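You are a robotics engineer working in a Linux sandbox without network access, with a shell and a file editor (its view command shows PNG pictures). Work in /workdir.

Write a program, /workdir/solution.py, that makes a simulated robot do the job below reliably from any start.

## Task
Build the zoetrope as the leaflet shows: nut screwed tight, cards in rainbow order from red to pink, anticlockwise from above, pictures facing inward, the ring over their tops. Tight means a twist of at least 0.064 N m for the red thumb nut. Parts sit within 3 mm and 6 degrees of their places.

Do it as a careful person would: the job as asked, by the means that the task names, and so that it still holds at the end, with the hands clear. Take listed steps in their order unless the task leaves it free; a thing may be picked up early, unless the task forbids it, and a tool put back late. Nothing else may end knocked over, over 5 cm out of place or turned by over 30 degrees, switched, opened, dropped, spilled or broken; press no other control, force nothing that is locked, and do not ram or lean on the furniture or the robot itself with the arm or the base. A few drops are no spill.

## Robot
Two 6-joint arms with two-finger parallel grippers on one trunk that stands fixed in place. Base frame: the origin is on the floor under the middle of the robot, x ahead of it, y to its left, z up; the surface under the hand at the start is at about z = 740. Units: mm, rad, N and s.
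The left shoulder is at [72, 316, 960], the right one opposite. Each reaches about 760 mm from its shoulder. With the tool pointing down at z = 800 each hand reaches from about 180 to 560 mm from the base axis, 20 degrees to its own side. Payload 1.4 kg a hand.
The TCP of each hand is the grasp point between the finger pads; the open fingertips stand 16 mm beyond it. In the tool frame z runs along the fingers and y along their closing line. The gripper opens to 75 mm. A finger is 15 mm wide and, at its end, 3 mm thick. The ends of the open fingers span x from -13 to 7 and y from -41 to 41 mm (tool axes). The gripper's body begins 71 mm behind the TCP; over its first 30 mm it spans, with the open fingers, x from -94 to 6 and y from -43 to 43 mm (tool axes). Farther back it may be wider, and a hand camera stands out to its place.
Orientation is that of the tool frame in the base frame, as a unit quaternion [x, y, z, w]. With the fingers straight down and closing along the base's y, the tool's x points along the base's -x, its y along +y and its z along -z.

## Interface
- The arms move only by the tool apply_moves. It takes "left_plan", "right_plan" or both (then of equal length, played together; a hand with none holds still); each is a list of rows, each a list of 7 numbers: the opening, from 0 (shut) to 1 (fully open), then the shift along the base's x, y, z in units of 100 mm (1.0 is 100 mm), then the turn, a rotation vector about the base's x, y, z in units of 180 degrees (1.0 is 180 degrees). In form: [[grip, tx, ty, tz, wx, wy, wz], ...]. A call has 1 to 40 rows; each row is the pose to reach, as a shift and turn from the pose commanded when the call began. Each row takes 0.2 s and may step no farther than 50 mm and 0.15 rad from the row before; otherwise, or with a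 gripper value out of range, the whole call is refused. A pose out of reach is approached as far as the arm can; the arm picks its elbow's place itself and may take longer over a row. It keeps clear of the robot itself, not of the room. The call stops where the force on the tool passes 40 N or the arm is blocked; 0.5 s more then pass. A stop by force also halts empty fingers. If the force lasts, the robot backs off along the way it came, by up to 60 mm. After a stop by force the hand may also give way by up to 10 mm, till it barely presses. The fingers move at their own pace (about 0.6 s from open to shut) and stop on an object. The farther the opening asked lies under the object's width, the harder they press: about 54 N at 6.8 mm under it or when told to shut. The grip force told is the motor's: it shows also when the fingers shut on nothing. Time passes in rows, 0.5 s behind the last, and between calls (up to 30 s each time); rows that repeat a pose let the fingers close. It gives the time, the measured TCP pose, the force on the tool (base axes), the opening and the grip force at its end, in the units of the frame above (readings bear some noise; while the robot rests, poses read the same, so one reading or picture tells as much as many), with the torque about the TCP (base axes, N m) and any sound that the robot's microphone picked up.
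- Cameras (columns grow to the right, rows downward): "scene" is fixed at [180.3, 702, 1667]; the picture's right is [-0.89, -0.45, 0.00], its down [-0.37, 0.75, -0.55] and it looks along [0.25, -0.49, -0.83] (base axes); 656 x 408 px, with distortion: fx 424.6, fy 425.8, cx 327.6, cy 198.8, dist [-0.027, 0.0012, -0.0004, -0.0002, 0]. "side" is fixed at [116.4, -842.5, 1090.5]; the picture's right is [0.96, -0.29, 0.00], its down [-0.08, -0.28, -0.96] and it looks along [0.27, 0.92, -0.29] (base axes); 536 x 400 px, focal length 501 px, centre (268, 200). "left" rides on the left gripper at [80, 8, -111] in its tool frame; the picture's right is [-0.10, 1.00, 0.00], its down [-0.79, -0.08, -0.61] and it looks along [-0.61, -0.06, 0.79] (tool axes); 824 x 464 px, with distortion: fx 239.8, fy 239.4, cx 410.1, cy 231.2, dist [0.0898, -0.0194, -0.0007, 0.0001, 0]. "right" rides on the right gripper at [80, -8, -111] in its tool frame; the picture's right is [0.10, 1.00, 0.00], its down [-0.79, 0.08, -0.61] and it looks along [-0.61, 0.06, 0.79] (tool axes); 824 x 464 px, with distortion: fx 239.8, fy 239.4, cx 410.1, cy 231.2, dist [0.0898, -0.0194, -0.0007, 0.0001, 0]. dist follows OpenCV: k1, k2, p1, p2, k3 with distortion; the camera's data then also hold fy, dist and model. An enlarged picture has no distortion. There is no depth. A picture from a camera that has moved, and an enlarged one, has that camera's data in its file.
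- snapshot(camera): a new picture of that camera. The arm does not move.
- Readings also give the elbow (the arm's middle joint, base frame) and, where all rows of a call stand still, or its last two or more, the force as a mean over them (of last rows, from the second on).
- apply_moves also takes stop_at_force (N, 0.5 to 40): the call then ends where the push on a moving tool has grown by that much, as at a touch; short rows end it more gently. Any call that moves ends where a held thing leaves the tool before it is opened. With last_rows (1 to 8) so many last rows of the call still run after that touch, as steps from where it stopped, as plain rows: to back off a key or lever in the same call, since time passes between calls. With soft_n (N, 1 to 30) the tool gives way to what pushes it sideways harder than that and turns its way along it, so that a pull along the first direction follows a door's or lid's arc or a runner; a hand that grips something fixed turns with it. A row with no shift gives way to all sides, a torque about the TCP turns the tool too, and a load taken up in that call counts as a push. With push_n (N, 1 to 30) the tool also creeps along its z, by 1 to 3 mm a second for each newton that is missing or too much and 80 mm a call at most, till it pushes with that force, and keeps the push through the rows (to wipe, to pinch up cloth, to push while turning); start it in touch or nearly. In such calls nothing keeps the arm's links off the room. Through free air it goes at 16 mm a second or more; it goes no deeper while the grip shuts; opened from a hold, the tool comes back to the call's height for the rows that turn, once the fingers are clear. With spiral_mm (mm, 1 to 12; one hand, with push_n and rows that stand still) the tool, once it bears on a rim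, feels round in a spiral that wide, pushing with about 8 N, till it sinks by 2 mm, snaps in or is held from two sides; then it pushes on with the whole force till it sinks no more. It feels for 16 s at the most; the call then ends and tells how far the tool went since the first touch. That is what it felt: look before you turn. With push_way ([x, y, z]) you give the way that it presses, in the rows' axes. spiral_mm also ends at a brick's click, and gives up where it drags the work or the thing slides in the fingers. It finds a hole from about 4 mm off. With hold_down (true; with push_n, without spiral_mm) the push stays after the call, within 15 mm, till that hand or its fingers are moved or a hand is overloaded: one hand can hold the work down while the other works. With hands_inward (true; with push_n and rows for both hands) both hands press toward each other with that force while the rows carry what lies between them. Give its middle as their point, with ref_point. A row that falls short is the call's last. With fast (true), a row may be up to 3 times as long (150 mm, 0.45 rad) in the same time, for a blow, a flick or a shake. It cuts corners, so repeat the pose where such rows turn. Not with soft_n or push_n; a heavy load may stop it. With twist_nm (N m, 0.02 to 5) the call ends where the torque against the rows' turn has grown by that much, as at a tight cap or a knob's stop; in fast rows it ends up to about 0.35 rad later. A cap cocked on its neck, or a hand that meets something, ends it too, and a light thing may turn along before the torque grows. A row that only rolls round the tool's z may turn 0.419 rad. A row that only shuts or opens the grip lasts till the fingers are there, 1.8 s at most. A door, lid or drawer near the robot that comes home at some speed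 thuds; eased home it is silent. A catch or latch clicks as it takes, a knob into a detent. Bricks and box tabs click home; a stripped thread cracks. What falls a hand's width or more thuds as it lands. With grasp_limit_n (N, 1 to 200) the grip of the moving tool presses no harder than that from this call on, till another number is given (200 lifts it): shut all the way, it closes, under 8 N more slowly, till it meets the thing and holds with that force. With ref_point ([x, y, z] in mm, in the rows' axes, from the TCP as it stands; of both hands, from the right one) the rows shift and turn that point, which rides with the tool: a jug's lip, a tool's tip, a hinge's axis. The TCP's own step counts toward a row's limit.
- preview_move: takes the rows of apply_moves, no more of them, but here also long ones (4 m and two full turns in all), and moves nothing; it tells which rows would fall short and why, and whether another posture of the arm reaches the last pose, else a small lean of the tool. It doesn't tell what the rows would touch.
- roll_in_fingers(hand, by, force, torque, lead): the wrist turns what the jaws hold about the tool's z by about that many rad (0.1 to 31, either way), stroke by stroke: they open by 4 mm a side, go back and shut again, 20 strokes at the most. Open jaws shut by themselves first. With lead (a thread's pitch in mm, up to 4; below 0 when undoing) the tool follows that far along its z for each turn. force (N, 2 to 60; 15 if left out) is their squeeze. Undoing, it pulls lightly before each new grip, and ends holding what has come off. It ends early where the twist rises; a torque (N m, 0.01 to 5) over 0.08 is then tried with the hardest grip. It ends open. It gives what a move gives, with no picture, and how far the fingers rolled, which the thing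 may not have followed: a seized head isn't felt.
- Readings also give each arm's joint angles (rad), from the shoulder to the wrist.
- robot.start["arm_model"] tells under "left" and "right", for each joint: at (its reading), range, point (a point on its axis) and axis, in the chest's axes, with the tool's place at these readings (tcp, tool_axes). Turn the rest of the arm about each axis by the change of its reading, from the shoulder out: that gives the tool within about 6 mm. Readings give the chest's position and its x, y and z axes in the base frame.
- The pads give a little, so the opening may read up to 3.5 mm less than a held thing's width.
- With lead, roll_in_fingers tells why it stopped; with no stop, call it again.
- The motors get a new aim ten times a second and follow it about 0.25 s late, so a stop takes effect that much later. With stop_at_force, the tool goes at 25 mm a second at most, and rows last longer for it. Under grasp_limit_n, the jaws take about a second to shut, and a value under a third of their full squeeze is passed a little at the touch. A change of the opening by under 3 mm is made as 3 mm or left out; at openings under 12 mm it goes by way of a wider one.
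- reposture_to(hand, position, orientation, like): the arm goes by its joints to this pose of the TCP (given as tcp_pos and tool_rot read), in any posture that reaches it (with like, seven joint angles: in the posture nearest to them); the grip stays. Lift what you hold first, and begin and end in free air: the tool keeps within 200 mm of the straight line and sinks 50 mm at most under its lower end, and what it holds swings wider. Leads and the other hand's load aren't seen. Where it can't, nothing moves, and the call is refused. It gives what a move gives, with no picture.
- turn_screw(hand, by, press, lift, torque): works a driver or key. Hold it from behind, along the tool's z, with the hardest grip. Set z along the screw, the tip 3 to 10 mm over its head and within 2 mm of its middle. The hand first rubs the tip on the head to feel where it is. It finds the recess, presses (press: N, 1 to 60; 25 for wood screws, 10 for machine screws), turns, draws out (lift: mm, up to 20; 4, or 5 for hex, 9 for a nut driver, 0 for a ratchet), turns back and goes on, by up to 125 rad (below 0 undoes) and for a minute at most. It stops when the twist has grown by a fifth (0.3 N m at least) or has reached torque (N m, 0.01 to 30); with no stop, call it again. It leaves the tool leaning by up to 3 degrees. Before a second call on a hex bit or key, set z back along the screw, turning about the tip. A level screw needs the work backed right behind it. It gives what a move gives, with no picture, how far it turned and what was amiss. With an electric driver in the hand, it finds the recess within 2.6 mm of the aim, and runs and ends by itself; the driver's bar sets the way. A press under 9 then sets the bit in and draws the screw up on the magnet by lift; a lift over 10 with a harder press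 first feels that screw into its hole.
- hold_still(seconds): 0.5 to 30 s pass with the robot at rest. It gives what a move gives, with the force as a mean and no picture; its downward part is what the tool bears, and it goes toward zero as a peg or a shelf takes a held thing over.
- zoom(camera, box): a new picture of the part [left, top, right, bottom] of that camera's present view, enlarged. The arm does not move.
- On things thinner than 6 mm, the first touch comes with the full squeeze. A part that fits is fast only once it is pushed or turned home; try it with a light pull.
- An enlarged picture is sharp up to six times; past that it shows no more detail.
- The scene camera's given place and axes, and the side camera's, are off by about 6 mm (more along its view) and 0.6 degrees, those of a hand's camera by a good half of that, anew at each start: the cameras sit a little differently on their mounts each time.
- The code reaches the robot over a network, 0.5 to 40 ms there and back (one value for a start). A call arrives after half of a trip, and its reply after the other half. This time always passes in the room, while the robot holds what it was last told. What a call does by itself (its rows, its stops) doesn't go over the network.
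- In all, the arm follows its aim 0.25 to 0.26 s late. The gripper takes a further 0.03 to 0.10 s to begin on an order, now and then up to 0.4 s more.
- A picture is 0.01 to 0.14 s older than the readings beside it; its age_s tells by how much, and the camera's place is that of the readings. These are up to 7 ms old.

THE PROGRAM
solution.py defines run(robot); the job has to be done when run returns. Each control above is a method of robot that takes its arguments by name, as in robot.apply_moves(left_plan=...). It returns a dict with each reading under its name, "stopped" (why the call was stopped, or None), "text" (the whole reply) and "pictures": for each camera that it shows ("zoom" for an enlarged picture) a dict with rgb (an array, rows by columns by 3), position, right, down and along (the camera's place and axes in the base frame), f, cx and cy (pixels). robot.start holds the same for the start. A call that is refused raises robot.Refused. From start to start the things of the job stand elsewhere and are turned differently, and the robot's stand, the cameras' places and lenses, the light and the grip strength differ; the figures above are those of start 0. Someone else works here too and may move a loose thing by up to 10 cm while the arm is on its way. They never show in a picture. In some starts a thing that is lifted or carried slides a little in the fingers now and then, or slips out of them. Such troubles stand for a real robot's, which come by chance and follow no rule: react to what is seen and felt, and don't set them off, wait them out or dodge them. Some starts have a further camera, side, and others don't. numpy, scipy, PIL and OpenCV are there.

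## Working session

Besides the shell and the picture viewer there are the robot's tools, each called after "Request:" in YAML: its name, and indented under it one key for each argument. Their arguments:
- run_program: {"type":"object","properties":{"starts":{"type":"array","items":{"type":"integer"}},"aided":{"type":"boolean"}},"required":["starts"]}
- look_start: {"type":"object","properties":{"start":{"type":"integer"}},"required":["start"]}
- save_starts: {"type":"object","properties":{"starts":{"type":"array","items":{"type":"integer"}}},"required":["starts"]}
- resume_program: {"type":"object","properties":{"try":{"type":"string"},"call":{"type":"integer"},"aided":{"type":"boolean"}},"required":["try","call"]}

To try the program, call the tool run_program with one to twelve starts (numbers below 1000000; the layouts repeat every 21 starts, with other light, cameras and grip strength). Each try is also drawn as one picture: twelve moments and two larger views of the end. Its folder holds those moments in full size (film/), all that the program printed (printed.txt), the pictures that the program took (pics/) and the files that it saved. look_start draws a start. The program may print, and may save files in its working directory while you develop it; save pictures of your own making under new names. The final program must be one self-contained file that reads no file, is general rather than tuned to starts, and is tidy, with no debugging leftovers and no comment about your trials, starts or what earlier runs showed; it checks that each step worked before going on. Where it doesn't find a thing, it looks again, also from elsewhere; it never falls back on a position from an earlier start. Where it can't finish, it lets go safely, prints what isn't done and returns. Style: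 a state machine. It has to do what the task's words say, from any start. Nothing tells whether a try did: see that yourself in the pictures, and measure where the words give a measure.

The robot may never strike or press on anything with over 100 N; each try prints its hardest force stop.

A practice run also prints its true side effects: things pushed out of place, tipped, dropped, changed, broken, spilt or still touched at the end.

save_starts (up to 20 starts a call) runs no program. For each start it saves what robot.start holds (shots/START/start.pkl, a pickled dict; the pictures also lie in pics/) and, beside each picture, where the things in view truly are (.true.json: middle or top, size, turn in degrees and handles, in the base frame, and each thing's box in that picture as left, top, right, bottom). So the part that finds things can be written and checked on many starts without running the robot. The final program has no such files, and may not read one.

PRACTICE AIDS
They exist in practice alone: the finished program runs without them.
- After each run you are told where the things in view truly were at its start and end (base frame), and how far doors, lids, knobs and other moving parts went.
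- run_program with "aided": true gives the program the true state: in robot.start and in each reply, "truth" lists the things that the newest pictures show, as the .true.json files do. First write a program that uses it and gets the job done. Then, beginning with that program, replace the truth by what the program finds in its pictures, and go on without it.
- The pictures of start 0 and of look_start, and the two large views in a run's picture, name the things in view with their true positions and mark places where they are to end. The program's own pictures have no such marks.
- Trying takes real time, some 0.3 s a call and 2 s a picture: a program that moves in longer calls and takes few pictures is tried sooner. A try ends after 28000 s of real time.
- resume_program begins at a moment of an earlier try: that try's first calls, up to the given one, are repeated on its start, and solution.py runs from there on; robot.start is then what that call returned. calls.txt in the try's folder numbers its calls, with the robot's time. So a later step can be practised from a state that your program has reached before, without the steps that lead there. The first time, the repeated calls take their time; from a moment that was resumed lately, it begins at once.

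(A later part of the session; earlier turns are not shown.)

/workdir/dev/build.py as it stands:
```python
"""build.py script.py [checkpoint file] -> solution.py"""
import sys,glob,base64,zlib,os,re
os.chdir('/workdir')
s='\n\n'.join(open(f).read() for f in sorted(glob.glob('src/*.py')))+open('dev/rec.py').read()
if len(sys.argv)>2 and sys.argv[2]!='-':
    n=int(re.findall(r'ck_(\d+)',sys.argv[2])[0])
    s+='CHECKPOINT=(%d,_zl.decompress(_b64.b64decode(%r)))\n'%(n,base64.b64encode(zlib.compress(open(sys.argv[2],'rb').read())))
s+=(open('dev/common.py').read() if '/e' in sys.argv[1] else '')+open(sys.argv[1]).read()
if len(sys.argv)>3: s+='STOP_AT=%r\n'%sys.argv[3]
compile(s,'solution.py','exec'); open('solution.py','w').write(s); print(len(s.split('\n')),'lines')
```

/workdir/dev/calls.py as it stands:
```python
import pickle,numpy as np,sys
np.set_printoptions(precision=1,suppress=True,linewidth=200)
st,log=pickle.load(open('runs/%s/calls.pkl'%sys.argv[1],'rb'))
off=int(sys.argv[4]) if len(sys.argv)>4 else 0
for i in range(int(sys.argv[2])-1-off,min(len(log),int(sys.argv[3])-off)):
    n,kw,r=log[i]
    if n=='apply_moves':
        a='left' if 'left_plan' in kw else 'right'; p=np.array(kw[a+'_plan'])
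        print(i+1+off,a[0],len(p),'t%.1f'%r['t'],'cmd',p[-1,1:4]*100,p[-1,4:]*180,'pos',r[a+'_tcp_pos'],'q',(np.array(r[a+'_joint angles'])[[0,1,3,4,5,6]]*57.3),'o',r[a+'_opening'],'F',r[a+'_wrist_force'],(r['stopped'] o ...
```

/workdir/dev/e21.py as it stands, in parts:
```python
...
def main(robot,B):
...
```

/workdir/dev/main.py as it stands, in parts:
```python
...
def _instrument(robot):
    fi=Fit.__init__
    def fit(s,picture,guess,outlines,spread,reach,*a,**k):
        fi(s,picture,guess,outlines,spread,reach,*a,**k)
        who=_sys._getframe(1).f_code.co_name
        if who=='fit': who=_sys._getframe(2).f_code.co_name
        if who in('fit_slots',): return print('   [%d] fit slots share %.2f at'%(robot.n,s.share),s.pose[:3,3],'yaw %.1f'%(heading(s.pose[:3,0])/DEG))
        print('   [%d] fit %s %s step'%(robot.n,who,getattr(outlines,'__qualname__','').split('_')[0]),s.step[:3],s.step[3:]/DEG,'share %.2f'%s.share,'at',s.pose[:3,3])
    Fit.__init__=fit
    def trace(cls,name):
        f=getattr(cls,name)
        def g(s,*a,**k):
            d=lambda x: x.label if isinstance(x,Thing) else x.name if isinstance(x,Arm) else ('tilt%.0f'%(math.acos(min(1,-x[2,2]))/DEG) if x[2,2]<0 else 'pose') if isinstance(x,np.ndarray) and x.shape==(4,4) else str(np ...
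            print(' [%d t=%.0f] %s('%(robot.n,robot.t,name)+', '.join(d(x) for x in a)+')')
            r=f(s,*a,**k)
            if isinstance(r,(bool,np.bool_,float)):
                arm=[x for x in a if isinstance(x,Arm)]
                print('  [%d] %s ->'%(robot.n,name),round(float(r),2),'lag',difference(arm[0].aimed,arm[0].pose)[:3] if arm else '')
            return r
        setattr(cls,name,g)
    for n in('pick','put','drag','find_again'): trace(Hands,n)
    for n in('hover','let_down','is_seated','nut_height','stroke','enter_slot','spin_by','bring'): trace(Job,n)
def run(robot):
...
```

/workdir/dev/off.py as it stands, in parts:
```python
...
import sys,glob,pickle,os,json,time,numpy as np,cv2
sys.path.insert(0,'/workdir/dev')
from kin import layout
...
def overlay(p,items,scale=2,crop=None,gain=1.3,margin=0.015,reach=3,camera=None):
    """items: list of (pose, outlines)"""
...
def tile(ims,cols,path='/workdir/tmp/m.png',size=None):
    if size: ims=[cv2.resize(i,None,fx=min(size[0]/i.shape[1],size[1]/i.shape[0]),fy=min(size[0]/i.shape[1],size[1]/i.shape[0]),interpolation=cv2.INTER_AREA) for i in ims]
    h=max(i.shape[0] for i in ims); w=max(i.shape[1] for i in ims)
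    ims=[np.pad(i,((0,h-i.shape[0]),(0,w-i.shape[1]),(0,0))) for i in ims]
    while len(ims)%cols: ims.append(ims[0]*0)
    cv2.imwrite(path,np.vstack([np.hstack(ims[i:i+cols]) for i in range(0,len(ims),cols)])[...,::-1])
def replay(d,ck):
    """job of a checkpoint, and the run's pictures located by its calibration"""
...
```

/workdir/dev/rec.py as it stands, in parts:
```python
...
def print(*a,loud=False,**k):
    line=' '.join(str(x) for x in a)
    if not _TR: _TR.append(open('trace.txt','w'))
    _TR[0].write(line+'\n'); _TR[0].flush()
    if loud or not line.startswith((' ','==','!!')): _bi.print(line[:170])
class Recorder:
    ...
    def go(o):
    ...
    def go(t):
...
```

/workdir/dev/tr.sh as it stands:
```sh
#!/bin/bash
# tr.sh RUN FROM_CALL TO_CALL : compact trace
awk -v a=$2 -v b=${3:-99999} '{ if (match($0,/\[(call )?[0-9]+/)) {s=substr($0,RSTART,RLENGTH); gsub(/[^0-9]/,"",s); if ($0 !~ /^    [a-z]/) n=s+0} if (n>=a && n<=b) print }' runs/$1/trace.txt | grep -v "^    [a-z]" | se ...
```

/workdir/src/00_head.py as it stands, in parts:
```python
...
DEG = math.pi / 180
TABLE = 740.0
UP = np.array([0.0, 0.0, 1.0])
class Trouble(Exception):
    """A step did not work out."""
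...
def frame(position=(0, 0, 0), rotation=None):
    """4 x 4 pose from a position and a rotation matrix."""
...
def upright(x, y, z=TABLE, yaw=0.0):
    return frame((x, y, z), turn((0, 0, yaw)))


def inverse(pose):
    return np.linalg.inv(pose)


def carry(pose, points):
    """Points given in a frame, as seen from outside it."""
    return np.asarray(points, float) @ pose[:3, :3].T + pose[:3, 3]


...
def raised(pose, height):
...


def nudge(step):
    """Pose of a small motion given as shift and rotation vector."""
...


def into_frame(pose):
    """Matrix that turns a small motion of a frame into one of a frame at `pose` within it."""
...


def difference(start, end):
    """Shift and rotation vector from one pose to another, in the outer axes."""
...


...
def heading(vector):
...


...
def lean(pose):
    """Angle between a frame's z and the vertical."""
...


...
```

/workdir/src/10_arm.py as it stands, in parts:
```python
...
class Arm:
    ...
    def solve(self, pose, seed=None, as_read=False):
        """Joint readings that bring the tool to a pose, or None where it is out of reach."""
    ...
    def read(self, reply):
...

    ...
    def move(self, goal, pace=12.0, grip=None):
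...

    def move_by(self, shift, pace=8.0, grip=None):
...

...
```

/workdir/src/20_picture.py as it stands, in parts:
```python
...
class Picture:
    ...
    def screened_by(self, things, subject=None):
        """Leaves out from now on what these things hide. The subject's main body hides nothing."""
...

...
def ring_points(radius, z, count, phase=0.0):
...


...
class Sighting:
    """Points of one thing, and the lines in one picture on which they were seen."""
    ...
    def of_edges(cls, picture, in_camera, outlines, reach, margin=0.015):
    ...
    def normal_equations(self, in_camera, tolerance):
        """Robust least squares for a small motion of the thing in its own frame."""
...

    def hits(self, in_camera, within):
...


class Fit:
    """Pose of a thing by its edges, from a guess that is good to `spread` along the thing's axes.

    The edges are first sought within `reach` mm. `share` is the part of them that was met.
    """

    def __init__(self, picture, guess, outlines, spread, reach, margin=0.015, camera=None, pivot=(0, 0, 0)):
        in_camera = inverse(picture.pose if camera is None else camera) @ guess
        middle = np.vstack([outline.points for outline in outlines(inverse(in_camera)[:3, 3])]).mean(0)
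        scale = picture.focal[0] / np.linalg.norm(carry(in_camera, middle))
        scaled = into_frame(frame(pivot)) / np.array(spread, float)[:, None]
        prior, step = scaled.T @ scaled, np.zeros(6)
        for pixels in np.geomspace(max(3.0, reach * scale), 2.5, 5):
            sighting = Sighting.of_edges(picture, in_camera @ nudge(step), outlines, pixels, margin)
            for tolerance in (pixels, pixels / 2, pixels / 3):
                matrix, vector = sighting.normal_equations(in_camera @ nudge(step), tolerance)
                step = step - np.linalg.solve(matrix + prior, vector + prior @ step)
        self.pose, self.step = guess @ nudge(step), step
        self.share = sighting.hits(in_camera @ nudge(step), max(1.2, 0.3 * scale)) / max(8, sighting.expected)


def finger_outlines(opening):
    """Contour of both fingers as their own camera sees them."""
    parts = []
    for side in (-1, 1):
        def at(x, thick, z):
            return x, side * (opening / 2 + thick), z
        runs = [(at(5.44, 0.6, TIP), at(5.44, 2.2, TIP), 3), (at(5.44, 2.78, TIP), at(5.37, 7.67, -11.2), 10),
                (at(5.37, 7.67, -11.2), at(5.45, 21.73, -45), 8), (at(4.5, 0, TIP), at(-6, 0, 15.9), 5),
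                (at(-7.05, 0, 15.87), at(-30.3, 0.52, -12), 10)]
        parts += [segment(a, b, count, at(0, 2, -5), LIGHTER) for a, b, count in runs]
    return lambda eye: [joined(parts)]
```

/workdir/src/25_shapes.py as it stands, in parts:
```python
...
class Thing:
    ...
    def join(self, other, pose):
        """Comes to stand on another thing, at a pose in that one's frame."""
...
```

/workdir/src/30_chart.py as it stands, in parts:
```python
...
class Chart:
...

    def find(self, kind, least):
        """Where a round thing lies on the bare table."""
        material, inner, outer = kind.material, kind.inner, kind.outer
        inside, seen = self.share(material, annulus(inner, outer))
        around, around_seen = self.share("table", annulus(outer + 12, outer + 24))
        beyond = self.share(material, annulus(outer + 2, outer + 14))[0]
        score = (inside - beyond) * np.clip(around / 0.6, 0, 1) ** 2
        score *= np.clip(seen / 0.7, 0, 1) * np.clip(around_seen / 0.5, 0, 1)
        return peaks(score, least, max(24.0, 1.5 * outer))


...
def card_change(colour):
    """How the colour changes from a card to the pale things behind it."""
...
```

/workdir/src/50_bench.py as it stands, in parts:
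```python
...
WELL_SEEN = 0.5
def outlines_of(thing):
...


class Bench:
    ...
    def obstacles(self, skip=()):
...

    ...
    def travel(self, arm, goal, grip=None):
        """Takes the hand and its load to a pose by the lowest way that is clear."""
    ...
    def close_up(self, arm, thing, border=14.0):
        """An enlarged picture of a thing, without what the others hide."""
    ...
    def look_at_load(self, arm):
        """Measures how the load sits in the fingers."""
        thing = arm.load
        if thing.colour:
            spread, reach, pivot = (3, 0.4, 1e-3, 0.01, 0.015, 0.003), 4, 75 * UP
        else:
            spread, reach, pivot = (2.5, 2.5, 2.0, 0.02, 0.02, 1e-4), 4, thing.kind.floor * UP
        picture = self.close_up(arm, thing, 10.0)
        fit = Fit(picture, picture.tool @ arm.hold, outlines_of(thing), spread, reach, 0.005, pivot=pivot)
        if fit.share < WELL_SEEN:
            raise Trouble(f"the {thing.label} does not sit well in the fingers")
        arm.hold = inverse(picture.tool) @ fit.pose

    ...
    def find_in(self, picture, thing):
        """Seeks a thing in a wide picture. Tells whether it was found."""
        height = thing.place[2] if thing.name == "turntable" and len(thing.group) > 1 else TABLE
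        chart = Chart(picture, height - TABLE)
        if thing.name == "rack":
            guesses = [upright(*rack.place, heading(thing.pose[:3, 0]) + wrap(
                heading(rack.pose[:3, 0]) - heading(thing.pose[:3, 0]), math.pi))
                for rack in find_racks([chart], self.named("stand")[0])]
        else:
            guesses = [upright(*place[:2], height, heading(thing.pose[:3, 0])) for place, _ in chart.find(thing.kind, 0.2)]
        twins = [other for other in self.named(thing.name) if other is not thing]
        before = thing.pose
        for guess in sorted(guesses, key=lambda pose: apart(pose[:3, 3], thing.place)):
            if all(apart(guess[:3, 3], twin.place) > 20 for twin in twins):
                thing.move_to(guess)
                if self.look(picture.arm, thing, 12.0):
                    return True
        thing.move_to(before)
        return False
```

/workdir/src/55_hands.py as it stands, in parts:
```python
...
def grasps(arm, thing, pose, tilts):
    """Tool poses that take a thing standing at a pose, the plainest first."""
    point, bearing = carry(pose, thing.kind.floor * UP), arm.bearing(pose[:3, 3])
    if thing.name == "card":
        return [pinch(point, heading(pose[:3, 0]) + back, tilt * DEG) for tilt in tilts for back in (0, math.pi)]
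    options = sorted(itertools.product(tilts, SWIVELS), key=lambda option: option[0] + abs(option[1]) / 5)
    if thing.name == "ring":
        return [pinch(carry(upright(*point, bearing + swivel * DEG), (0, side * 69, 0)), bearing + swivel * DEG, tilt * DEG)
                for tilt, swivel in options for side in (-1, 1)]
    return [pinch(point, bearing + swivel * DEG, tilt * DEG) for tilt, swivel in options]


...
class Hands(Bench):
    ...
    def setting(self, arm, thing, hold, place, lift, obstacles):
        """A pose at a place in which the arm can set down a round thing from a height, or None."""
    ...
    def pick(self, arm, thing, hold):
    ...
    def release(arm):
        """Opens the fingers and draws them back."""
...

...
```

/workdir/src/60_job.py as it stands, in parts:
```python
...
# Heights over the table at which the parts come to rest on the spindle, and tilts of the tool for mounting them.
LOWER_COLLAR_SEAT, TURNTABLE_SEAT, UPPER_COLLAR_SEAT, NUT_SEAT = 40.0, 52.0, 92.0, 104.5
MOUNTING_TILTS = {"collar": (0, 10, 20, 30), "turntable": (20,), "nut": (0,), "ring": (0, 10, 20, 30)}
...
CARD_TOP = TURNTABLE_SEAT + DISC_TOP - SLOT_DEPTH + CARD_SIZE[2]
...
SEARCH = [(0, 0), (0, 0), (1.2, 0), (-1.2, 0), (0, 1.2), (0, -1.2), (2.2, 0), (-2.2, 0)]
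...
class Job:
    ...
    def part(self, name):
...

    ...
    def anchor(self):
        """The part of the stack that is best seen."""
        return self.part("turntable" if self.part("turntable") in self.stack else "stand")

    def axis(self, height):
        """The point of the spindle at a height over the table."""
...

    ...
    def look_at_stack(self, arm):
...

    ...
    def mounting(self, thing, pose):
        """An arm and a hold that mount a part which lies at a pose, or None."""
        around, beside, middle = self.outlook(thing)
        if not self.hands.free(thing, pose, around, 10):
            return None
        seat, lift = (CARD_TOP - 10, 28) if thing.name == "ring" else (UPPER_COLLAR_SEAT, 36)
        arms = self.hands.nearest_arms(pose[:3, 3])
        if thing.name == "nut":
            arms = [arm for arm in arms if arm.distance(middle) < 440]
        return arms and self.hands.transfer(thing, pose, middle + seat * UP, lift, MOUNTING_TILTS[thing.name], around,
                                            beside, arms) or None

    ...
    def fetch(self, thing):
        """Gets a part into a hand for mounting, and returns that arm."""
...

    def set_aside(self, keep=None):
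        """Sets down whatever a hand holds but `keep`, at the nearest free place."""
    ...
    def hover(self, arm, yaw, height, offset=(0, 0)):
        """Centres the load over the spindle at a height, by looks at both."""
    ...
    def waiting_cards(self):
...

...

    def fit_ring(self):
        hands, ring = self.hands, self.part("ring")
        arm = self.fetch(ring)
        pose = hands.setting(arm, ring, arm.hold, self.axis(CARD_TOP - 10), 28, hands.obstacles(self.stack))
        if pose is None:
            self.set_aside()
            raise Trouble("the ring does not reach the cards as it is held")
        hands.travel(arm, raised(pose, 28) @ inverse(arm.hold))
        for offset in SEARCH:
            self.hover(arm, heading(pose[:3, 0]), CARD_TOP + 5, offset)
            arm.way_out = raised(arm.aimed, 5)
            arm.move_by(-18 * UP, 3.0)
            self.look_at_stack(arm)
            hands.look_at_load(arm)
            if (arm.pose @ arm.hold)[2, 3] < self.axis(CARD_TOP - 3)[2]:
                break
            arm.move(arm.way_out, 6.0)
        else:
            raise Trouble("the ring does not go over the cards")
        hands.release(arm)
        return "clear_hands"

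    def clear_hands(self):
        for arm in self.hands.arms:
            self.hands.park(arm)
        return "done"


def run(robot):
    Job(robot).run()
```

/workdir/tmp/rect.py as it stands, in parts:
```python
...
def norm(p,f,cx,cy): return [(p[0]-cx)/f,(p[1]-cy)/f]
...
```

View /workdir/tmp/m.png

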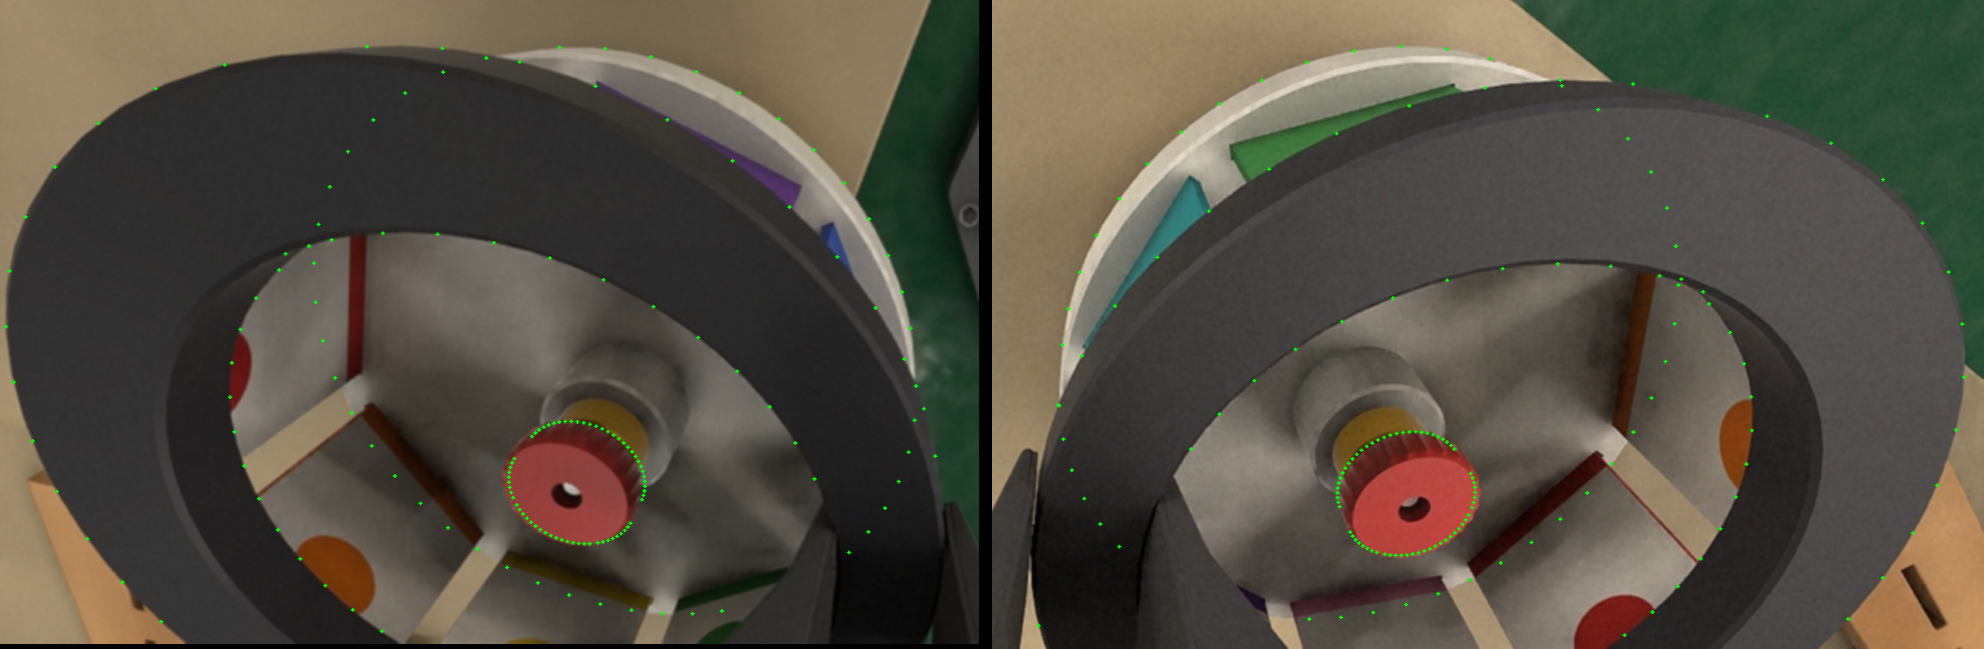

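```bash
cd /workdir && dev/tr.sh 031_start0 445 | head -30; dev/tr.sh 031_start5 0 | grep -B3 -A1 "does not sit well" | head -14;  dev/tr.sh 031_start5 0 | grep -B8 -A8 "pink card was not"
```

```text
 [445 t=572] enter_slot(left, purple card, 0)
 [447] look_at_load card [1.06 0.07 -0.] [0.1 -0.03 0.01] 1.00 at [402.68 32.03 816.53]
 [448] look turntable [-0.24 0.05 0.41] [0.11 0.25 0.] 1.00 at [370.77 91. 793.66]
 [448] slots 1.00 at [371.13 91.42 793.03] yaw -20.1
 [452] look turntable [-0.35 -0.4 0.13] [0.03 0.28 -0.] 1.00 at [370.66 91.17 793.16]
 [452] slots 1.00 at [371.11 91.79 792.44] yaw -20.0
 [452] enter_slot -> 1.0 lag [0.66 0.41 0.66]
 [457] look turntable [-1.28 -1.68 1.14] [0.08 0.24 -0.] 1.00 at [369.34 90.65 793.58]
 [457] slots 1.00 at [369.82 91.25 792.78] yaw -20.2
 [458] look_at_card card [0.15 -0.19 -1.16] [0.8 0.11 0.05] 1.00 at [398.23 30.24 794.22]
== checkpoint 458 t=584 next: insert_card (cpu 2)
 [458 t=584] pick(left, pink card, tilt12)
 [460] look_at_card card [0.33 0.38 0.1] [1.08 0. 2.29] 0.20 at [360.65 410.54 745.1]
 [460 t=590] find_again(rack)
 [463] look rack [-0.36 -3.69 -1.66] [0.13 0.08 0.98] 0.83 at [351.66 442.61 738.34]
!! TROUBLE at call 463
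insert_card: the pink card was not where it had been
 [463 t=594] pick(left, pink card, tilt12)
 [465] look_at_card card [0.1 0.5 0.08] [0.98 0.01 0.6] 0.29 at [360.24 410.86 743.46]
 [465 t=599] find_again(rack)
 [468] look rack [0.24 -3.67 -2.02] [0.15 0.1 1.03] 0.86 at [351.48 443.18 737.98]
!! TROUBLE at call 468
insert_card: the pink card was not where it had been
 [468 t=603] pick(left, pink card, tilt12)
 [470] look_at_card card [0.23 0.16 0.06] [0.57 0.01 1.27] 0.37 at [360.39 411.65 743.1]
 [470 t=608] find_again(rack)
 [473] look rack [-0.02 -3.78 -1.76] [0.15 0.1 1.07] 0.89 at [351.66 442.96 738.24]
!! TROUBLE at call 473
insert_card: the pink card was not where it had been
 [473 t=612] pick(left, pink card, tilt12)
 [111] look collar [2.32 -3.96 -4.52] [0.03 0.14 -0.] 0.92 at [660.18 42.59 735.48]
 [119] look_at_load collar [0.25 0.77 -0.53] [0.08 -0.1 -0.] 0.35 at [656.52 49.95 752.34]
!! TROUBLE at call 119
make_room: the collar does not sit well in the fingers
 [120 t=161] put(left, [595. 45. 740.])
 [122] look_at_load collar [0.28 0.92 -0.56] [-0.15 -0.03 -0.] 0.35 at [594.22 47.83 760.32]
!! TROUBLE at call 122
make_room: the collar does not sit well in the fingers
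 [122 t=164] put(left, [595. 45. 740.])
 [124] look_at_load collar [-0.17 0.16 -0.65] [0.07 0.08 0.] 0.40 at [593.42 46.67 759.19]
!! TROUBLE at call 124
make_room: the collar does not sit well in the fingers
 [124 t=165] put(left, [595. 45. 740.])
 [126] look_at_load collar [0.12 0.08 -0.59] [-0.45 -0.18 -0.] 0.38 at [593.7 46.59 759.13]
 [480] slots 1.00 at [375.22 82.52 793.79] yaw -9.3
 [481] look_at_card card [0.33 -0.17 -1.06] [-0.11 0.18 0.06] 1.00 at [364.69 16.08 795.77]
== checkpoint 481 t=618 next: insert_card (cpu 1)
 [481 t=618] pick(left, pink card, tilt0)
 [483] look_at_card card [1.64 1.31 -0.] [0.34 0.04 1.4] 0.17 at [384.59 399.69 745.]
 [483 t=624] find_again(rack)
 [486] look rack [-0.82 -4.53 -0.87] [0.07 -0.03 0.21] 0.76 at [382.56 432.42 739.13]
!! TROUBLE at call 486
insert_card: the pink card was not where it had been
 [486 t=628] pick(left, pink card, tilt0)
 [488] look_at_card card [-2.06 -1.14 -0.14] [-2.13 -0.19 -0.38] 0.80 at [385.67 397.47 743.97]
 [495] look_at_load card [1.34 -0.86 -0.] [-0.25 -0.51 0.1] 0.91 at [383.19 397.29 768.22]
 [497] look turntable [2.17 0.39 0.07] [-0.05 0.07 0.] 0.83 at [377.43 82.56 793.86]
 [497] slots 0.93 at [377.23 82.42 792.98] yaw -9.2
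 [498] look_at_load card [-0.67 0.58 -0.] [0.35 0.11 -0.29] 1.00 at [475.94 63.51 828.43]
 [499 t=646] enter_slot(left, pink card, 0)
 [501] look_at_load card [0.78 -0.47 0.] [-0.38 -0.44 0.03] 0.88 at [442.23 69.43 817.66]
```

```bash
cd /workdir && cat > tmp/v3.py <<'E'
import sys; sys.path.insert(0,'/workdir/dev')
from off import *
ims=[]
for d,ck,n in (('031_start0',458,460),('031_start5',481,483)):
    job,pics,log=replay(d,ck); H=job.hands
    c=job.waiting_cards()[0]; p=pics[n].screened_by(H.things,c)
    ims.append(overlay(p,[(c.pose,outlines_of(c))],scale=1.3,crop=60,reach=12))
    print(card_change('pink'),p.arm.table_tone)
job,pics,log=replay('031_start5',41); H=job.hands
for n,at in ((119,(656.52,49.95,752.34)),(122,(594.22,47.83,760.32))):
    p=pics[n]; ims.append(overlay(p,[(upright(*at),collar_outlines)],scale=1.3,crop=130,reach=8,margin=0.005))
tile(ims,4)
E
python3 tmp/v3.py; python3 dev/calls.py 031_start5 110 119 | cut -c1-170
```

```text
[-0.58  0.97 -0.39] [0.1  0.27 4.92]
[-0.58  0.97 -0.39] [0.11 0.18 4.81]
110 l 23 t152.6 cmd [ 348.4 -468.1 -190.7] [  7.9 -46.3 -64.3] pos [632.1, 53.6, 802.8] q [23.3 57.9 70.1  3.9 90.5  1.3] o 47.6 F [2.9, -0.7, 0.8] 
112 l 2 t153.6 cmd [-1.  -7.5 -8.6] [-0.5  1.  -0.7] pos [630.6, 43.9, 794.2] q [23.9 60.  67.7  5.2 89.4  1.8] o 39.4 F [-7.5, 2.6, 0.9] 
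113 l 7 t155.5 cmd [ 25.8  -9.  -27.6] [ 0.3 -0.2  0.5] pos [653.8, 30.7, 767.0] q [24.  70.4 53.3  9.1 88.9  2.2] o 39.4 F [7.1, -2.4, 2.1] 
114 l 1 t156.2 cmd [ 2.6  4.2 -0.4] [ 0.8 -0.4  0.6] pos [655.4, 32.6, 766.7] q [23.9 70.5 53.1  9.1 89.5  2.2] o 39.4 F [1.6, -1.8, 1.5] 
115 l 1 t157.0 cmd [ 1.   2.3 -0.1] [ 0.5 -0.2  0.2] pos [657.2, 34.1, 765.9] q [23.8 71.1 52.   9.9 89.8  2.1] o 39.4 F [-7.4, 2.2, 3.0] 
116 l 1 t157.7 cmd [-0.8  0.8  0.7] [ 0.2 -0.2 -0.2] pos [657.2, 34.6, 766.0] q [23.8 70.7 53.   8.8 89.7  1.7] o 39.4 F [-7.9, 2.3, 2.6] 
117 l 1 t158.6 cmd [0. 0. 0.] [0. 0. 0.] pos [658.3, 35.9, 766.5] q [23.7 70.6 53.2  8.5 89.8  1.5] o 20.1 F [2.9, -2.8, 1.2] 
118 l 6 t160.4 cmd [ 0.   0.2 25. ] [-0. -0. -0.] pos [654.7, 40.1, 783.7] q [23.7 68.3 53.  12.4 90.7  1.3] o 20.1 F [-1.6, 0.5, -2.1] 
```

View /workdir/tmp/m.png

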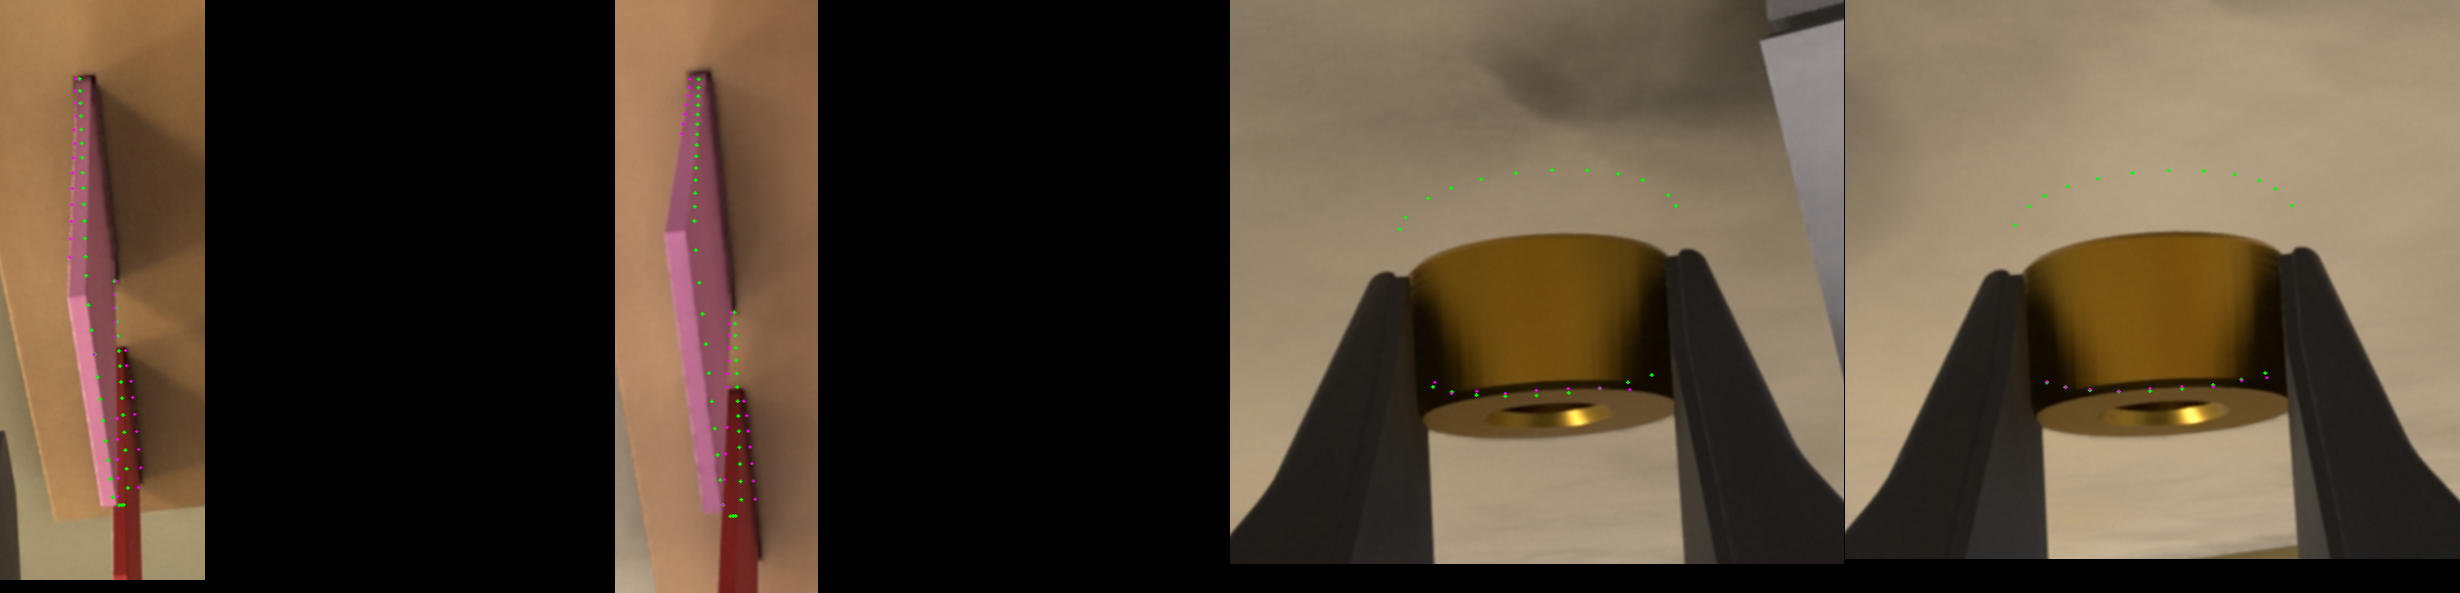

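```bash
cd /workdir && cat > dev/ed.py <<'E'
def sub(p,*pairs):
    p='/workdir/'+p
    s=open(p).read()
    for a,b in zip(pairs[::2],pairs[1::2]):
        assert s.count(a)==1,(p,a,s.count(a))
        s=s.replace(a,b)
    open(p,'w').write(s)
def between(p,a,b,new):
    p='/workdir/'+p
    s=open(p).read(); assert s.count(a)==1,(a,s.count(a)); i=s.index(a); j=s.index(b,i+len(a)) if b else len(s)
    open(p,'w').write(s[:i]+new+s[j:])
E
python3 - <<'E'
import sys; sys.path.insert(0,'/workdir/dev')
from ed import *
between('src/20_picture.py','class Fit:','def finger_outlines','''class Fit:
    """Pose of a thing by its edges, from a guess that is good to `spread` along the thing's axes.

    The edges are sought within `reach` mm of the guess, then of places round it. `share` is
    the part of them that was met.
    """

    def __init__(self, picture, guess, outlines, spread, reach, margin=0.015, camera=None, pivot=(0, 0, 0)):
        in_camera = inverse(picture.pose if camera is None else camera) @ guess
        middle = np.vstack([outline.points for outline in outlines(inverse(in_camera)[:3, 3])]).mean(0)
        scale = picture.focal[0] / np.linalg.norm(carry(in_camera, middle))
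        scaled = into_frame(frame(pivot)) / np.array(spread, float)[:, None]
        prior, self.share = scaled.T @ scaled, -1.0
        for start in [np.zeros(3), *ring_points(reach, 0, 8, math.pi / 8)]:
            step = np.r_[start @ in_camera[:3, :3], 0, 0, 0]
            for pixels in np.geomspace(max(3.0, reach * scale * (0.6 if start.any() else 1)), 2.5, 5):
                sighting = Sighting.of_edges(picture, in_camera @ nudge(step), outlines, pixels, margin)
                for tolerance in (pixels, pixels / 2, pixels / 3):
                    matrix, vector = sighting.normal_equations(in_camera @ nudge(step), tolerance)
                    step = step - np.linalg.solve(matrix + prior, vector + prior @ step)
            share = sighting.hits(in_camera @ nudge(step), max(1.2, 0.3 * scale)) / max(8, sighting.expected)
            if share > self.share + 0.08:
                self.pose, self.step, self.share = guess @ nudge(step), step, share
            if self.share > 0.85:
                break


''')
sub('src/30_chart.py','''    def find(self, kind, least):
        """Where a round thing lies on the bare table."""''','''    def find(self, kind, least, bare=True):
        """Where a round thing lies, on the bare table or among others."""''',
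'''        score = (inside - beyond) * np.clip(around / 0.6, 0, 1) ** 2
''','''        score = (inside - beyond) * (np.clip(around / 0.6, 0, 1) ** 2 if bare else 1)
''')
sub('src/50_bench.py','''        height = thing.place[2] if thing.name == "turntable" and len(thing.group) > 1 else TABLE
''','''        height = thing.place[2] if thing is not thing.group[0] else TABLE
''','''for place, _ in chart.find(thing.kind, 0.2)]''','''
                       for place, _ in chart.find(thing.kind, 0.2) + chart.find(thing.kind, 0.3, False)]''',
'''heading(thing.pose[:3, 0])) 
''','''heading(thing.pose[:3, 0]))
''',
'''(2.5, 2.5, 2.0, 0.02, 0.02, 1e-4), 4,''','''(3, 3, 3, 0.02, 0.02, 1e-4), 4,''')
sub('src/55_hands.py','''(0, side * 69, 0))''','''(-5.5, side * 69, 0))''')
sub('src/60_job.py','''NUT_SEAT = 40.0, 52.0, 92.0, 104.5''','''NUT_SEAT, RING_SEAT = 40.0, 52.0, 92.0, 104.5, 128.7''',
'''        return self.part("turntable" if self.part("turntable") in self.stack else "stand")''',
'''        if not self.waiting_cards():
            return self.part("nut")
        return self.part("turntable" if self.part("turntable") in self.stack else "stand")''',
'''(CARD_TOP - 10, 28) if thing''','''(RING_SEAT, 29) if thing''')
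between('src/60_job.py','    def fit_ring(self):','    def clear_hands','''    def fit_ring(self):
        """Lowers the ring until the cards' tops are in its groove, centres it there and lets go."""
        hands, ring = self.hands, self.part("ring")
        arm = self.fetch(ring)
        pose = hands.setting(arm, ring, arm.hold, self.axis(RING_SEAT), 29, hands.obstacles(self.stack))
        if pose is None:
            self.set_aside()
            raise Trouble("the ring does not reach the cards as it is held")
        hands.travel(arm, raised(pose, 29) @ inverse(arm.hold))
        for offset in SEARCH:
            self.hover(arm, heading(pose[:3, 0]), CARD_TOP + 5, offset)
            arm.way_out, free = raised(arm.aimed, 5), arm.held_up
            arm.move_by((RING_SEAT - CARD_TOP - 3) * UP, 3.0)
            if arm.held_up - free < 4:
                break
            arm.move(arm.way_out, 6.0)
        else:
            raise Trouble("the ring does not go over the cards")
        self.hover(arm, heading(pose[:3, 0]), RING_SEAT + 1.5)
        self.ring_miss(arm)
        arm.move_by(-2 * UP)
        self.ring_miss(arm)
        hands.release(arm)
        miss = self.ring_miss(arm)
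        if math.hypot(*miss[:2]) > 1.8 or abs(miss[2]) > 4 or lean(ring.pose) > 2 * DEG:
            hands.pick(arm, ring, arm.hold)
            raise Trouble("the ring does not lie evenly on the cards")
        ring.join(self.part("stand"), frame(RING_SEAT * UP))
        return "clear_hands"

    def ring_miss(self, arm):
        """How far the ring lies from its seat. The nut's height is taken from the ring's, which is better seen."""
        ring, nut = self.part("ring"), self.part("nut")
        self.look_at_stack(arm)
        picture = self.hands.close_up(arm, ring)
        fit = Fit(picture, ring.pose, ring_outlines, (4, 4, 4, 0.03, 0.03, 1e-4), 4)
        if fit.share < WELL_SEEN:
            raise Trouble("the ring is not seen on the cards")
        ring.pose, height = fit.pose, fit.pose[2, 3] - self.axis(RING_SEAT)[2]
        middle = Fit(picture.screened_by(self.hands.things, nut), raised(nut.pose, np.clip(height, -4, 4)), nut_outlines,
                     (4, 4, 1e-3, 1e-3, 1e-3, 1e-4), 4)
        return np.r_[ring.place[:2] - middle.pose[:2, 3], height]

''')
sub('dev/main.py',"if isinstance(r,(bool,np.bool_,float)):","""if n_ == 'ring_miss': print('  [%d] ring_miss ->'%robot.n,r,'lag',difference(a[0].aimed,a[0].pose)[:3])
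            if isinstance(r,(bool,np.bool_,float)):""","        f=getattr(cls,name)\n","        f=getattr(cls,name); n_=name\n","'spin_by','bring'","'spin_by','bring','ring_miss'")
E
sed -n '/def find_in/,$p' src/50_bench.py; python3 tmp/v3.py >/dev/null; cat > tmp/v4.py <<'E'
import sys; sys.path.insert(0,'/workdir/dev')
from off import *
for d,ck,ns in (('031_start0',458,(460,465,470,475)),('031_start5',481,(483,488))):
    job,pics,log=replay(d,ck); H=job.hands
    for n in ns:
        c=job.waiting_cards()[0]; p=pics[n].screened_by(H.things,c); t=time.time()
        f=Fit(p,c.pose,outlines_of(c),(4, 4, 1.2, 0.04, 0.008, 0.025),5,pivot=7*UP); print(n,f.step[:3],f.step[3:]/DEG,f.share,time.time()-t)
job,pics,log=replay('031_start5',41); H=job.hands
for n,at in ((119,(656.52,49.95,752.34)),(122,(594.22,47.83,760.32))):
    f=Fit(pics[n],upright(*at),collar_outlines,(3,3,3,.02,.02,1e-4),4,0.005); print(n,f.step[:3],f.step[3:]/DEG,f.share)
E
python3 tmp/v4.py
```

```text
    def find_in(self, picture, thing):
        """Seeks a thing in a wide picture. Tells whether it was found."""
        height = thing.place[2] if thing is not thing.group[0] else TABLE
        chart = Chart(picture, height - TABLE)
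        if thing.name == "rack":
            guesses = [upright(*rack.place, heading(thing.pose[:3, 0]) + wrap(
                heading(rack.pose[:3, 0]) - heading(thing.pose[:3, 0]), math.pi))
                for rack in find_racks([chart], self.named("stand")[0])]
        else:
            guesses = [upright(*place[:2], height, heading(thing.pose[:3, 0]))
                       for place, _ in chart.find(thing.kind, 0.2) + chart.find(thing.kind, 0.3, False)]
        twins = [other for other in self.named(thing.name) if other is not thing]
        before = thing.pose
        for guess in sorted(guesses, key=lambda pose: apart(pose[:3, 3], thing.place)):
            if all(apart(guess[:3, 3], twin.place) > 20 for twin in twins):
                thing.move_to(guess)
                if self.look(picture.arm, thing, 12.0):
                    return True
        thing.move_to(before)
        return False
460 [-1.91  0.03  0.46] [-1.8  -0.04  0.97] 0.7073170731707317 0.1078803539276123
465 [-0.37 -0.62 -0.58] [-2.17 -0.16  0.57] 0.7435897435897436 0.10701584815979004
470 [-0.51 -0.35 -0.32] [-2.06 -0.17  0.6 ] 0.7317073170731707 0.10618424415588379
475 [-0.1  -0.4  -0.18] [-2.06 -0.18  0.58] 0.7560975609756098 0.1078195571899414
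483 [ 0.33  0.49 -1.06] [-2.11 -0.26  0.82] 0.8205128205128205 0.1111459732055664
488 [-0.35  0.28 -0.62] [-2.07 -0.22  0.58] 0.8205128205128205 0.1114511489868164
119 [ 5.99 -2.95  2.41] [ 2.05  1.02 -0.  ] 1.0
122 [ 5.44 -3.14  2.67] [ 0.93  0.45 -0.  ] 1.0
```

```bash
cd /workdir && python3 dev/build.py dev/main.py
```

```text
2224 lines
```

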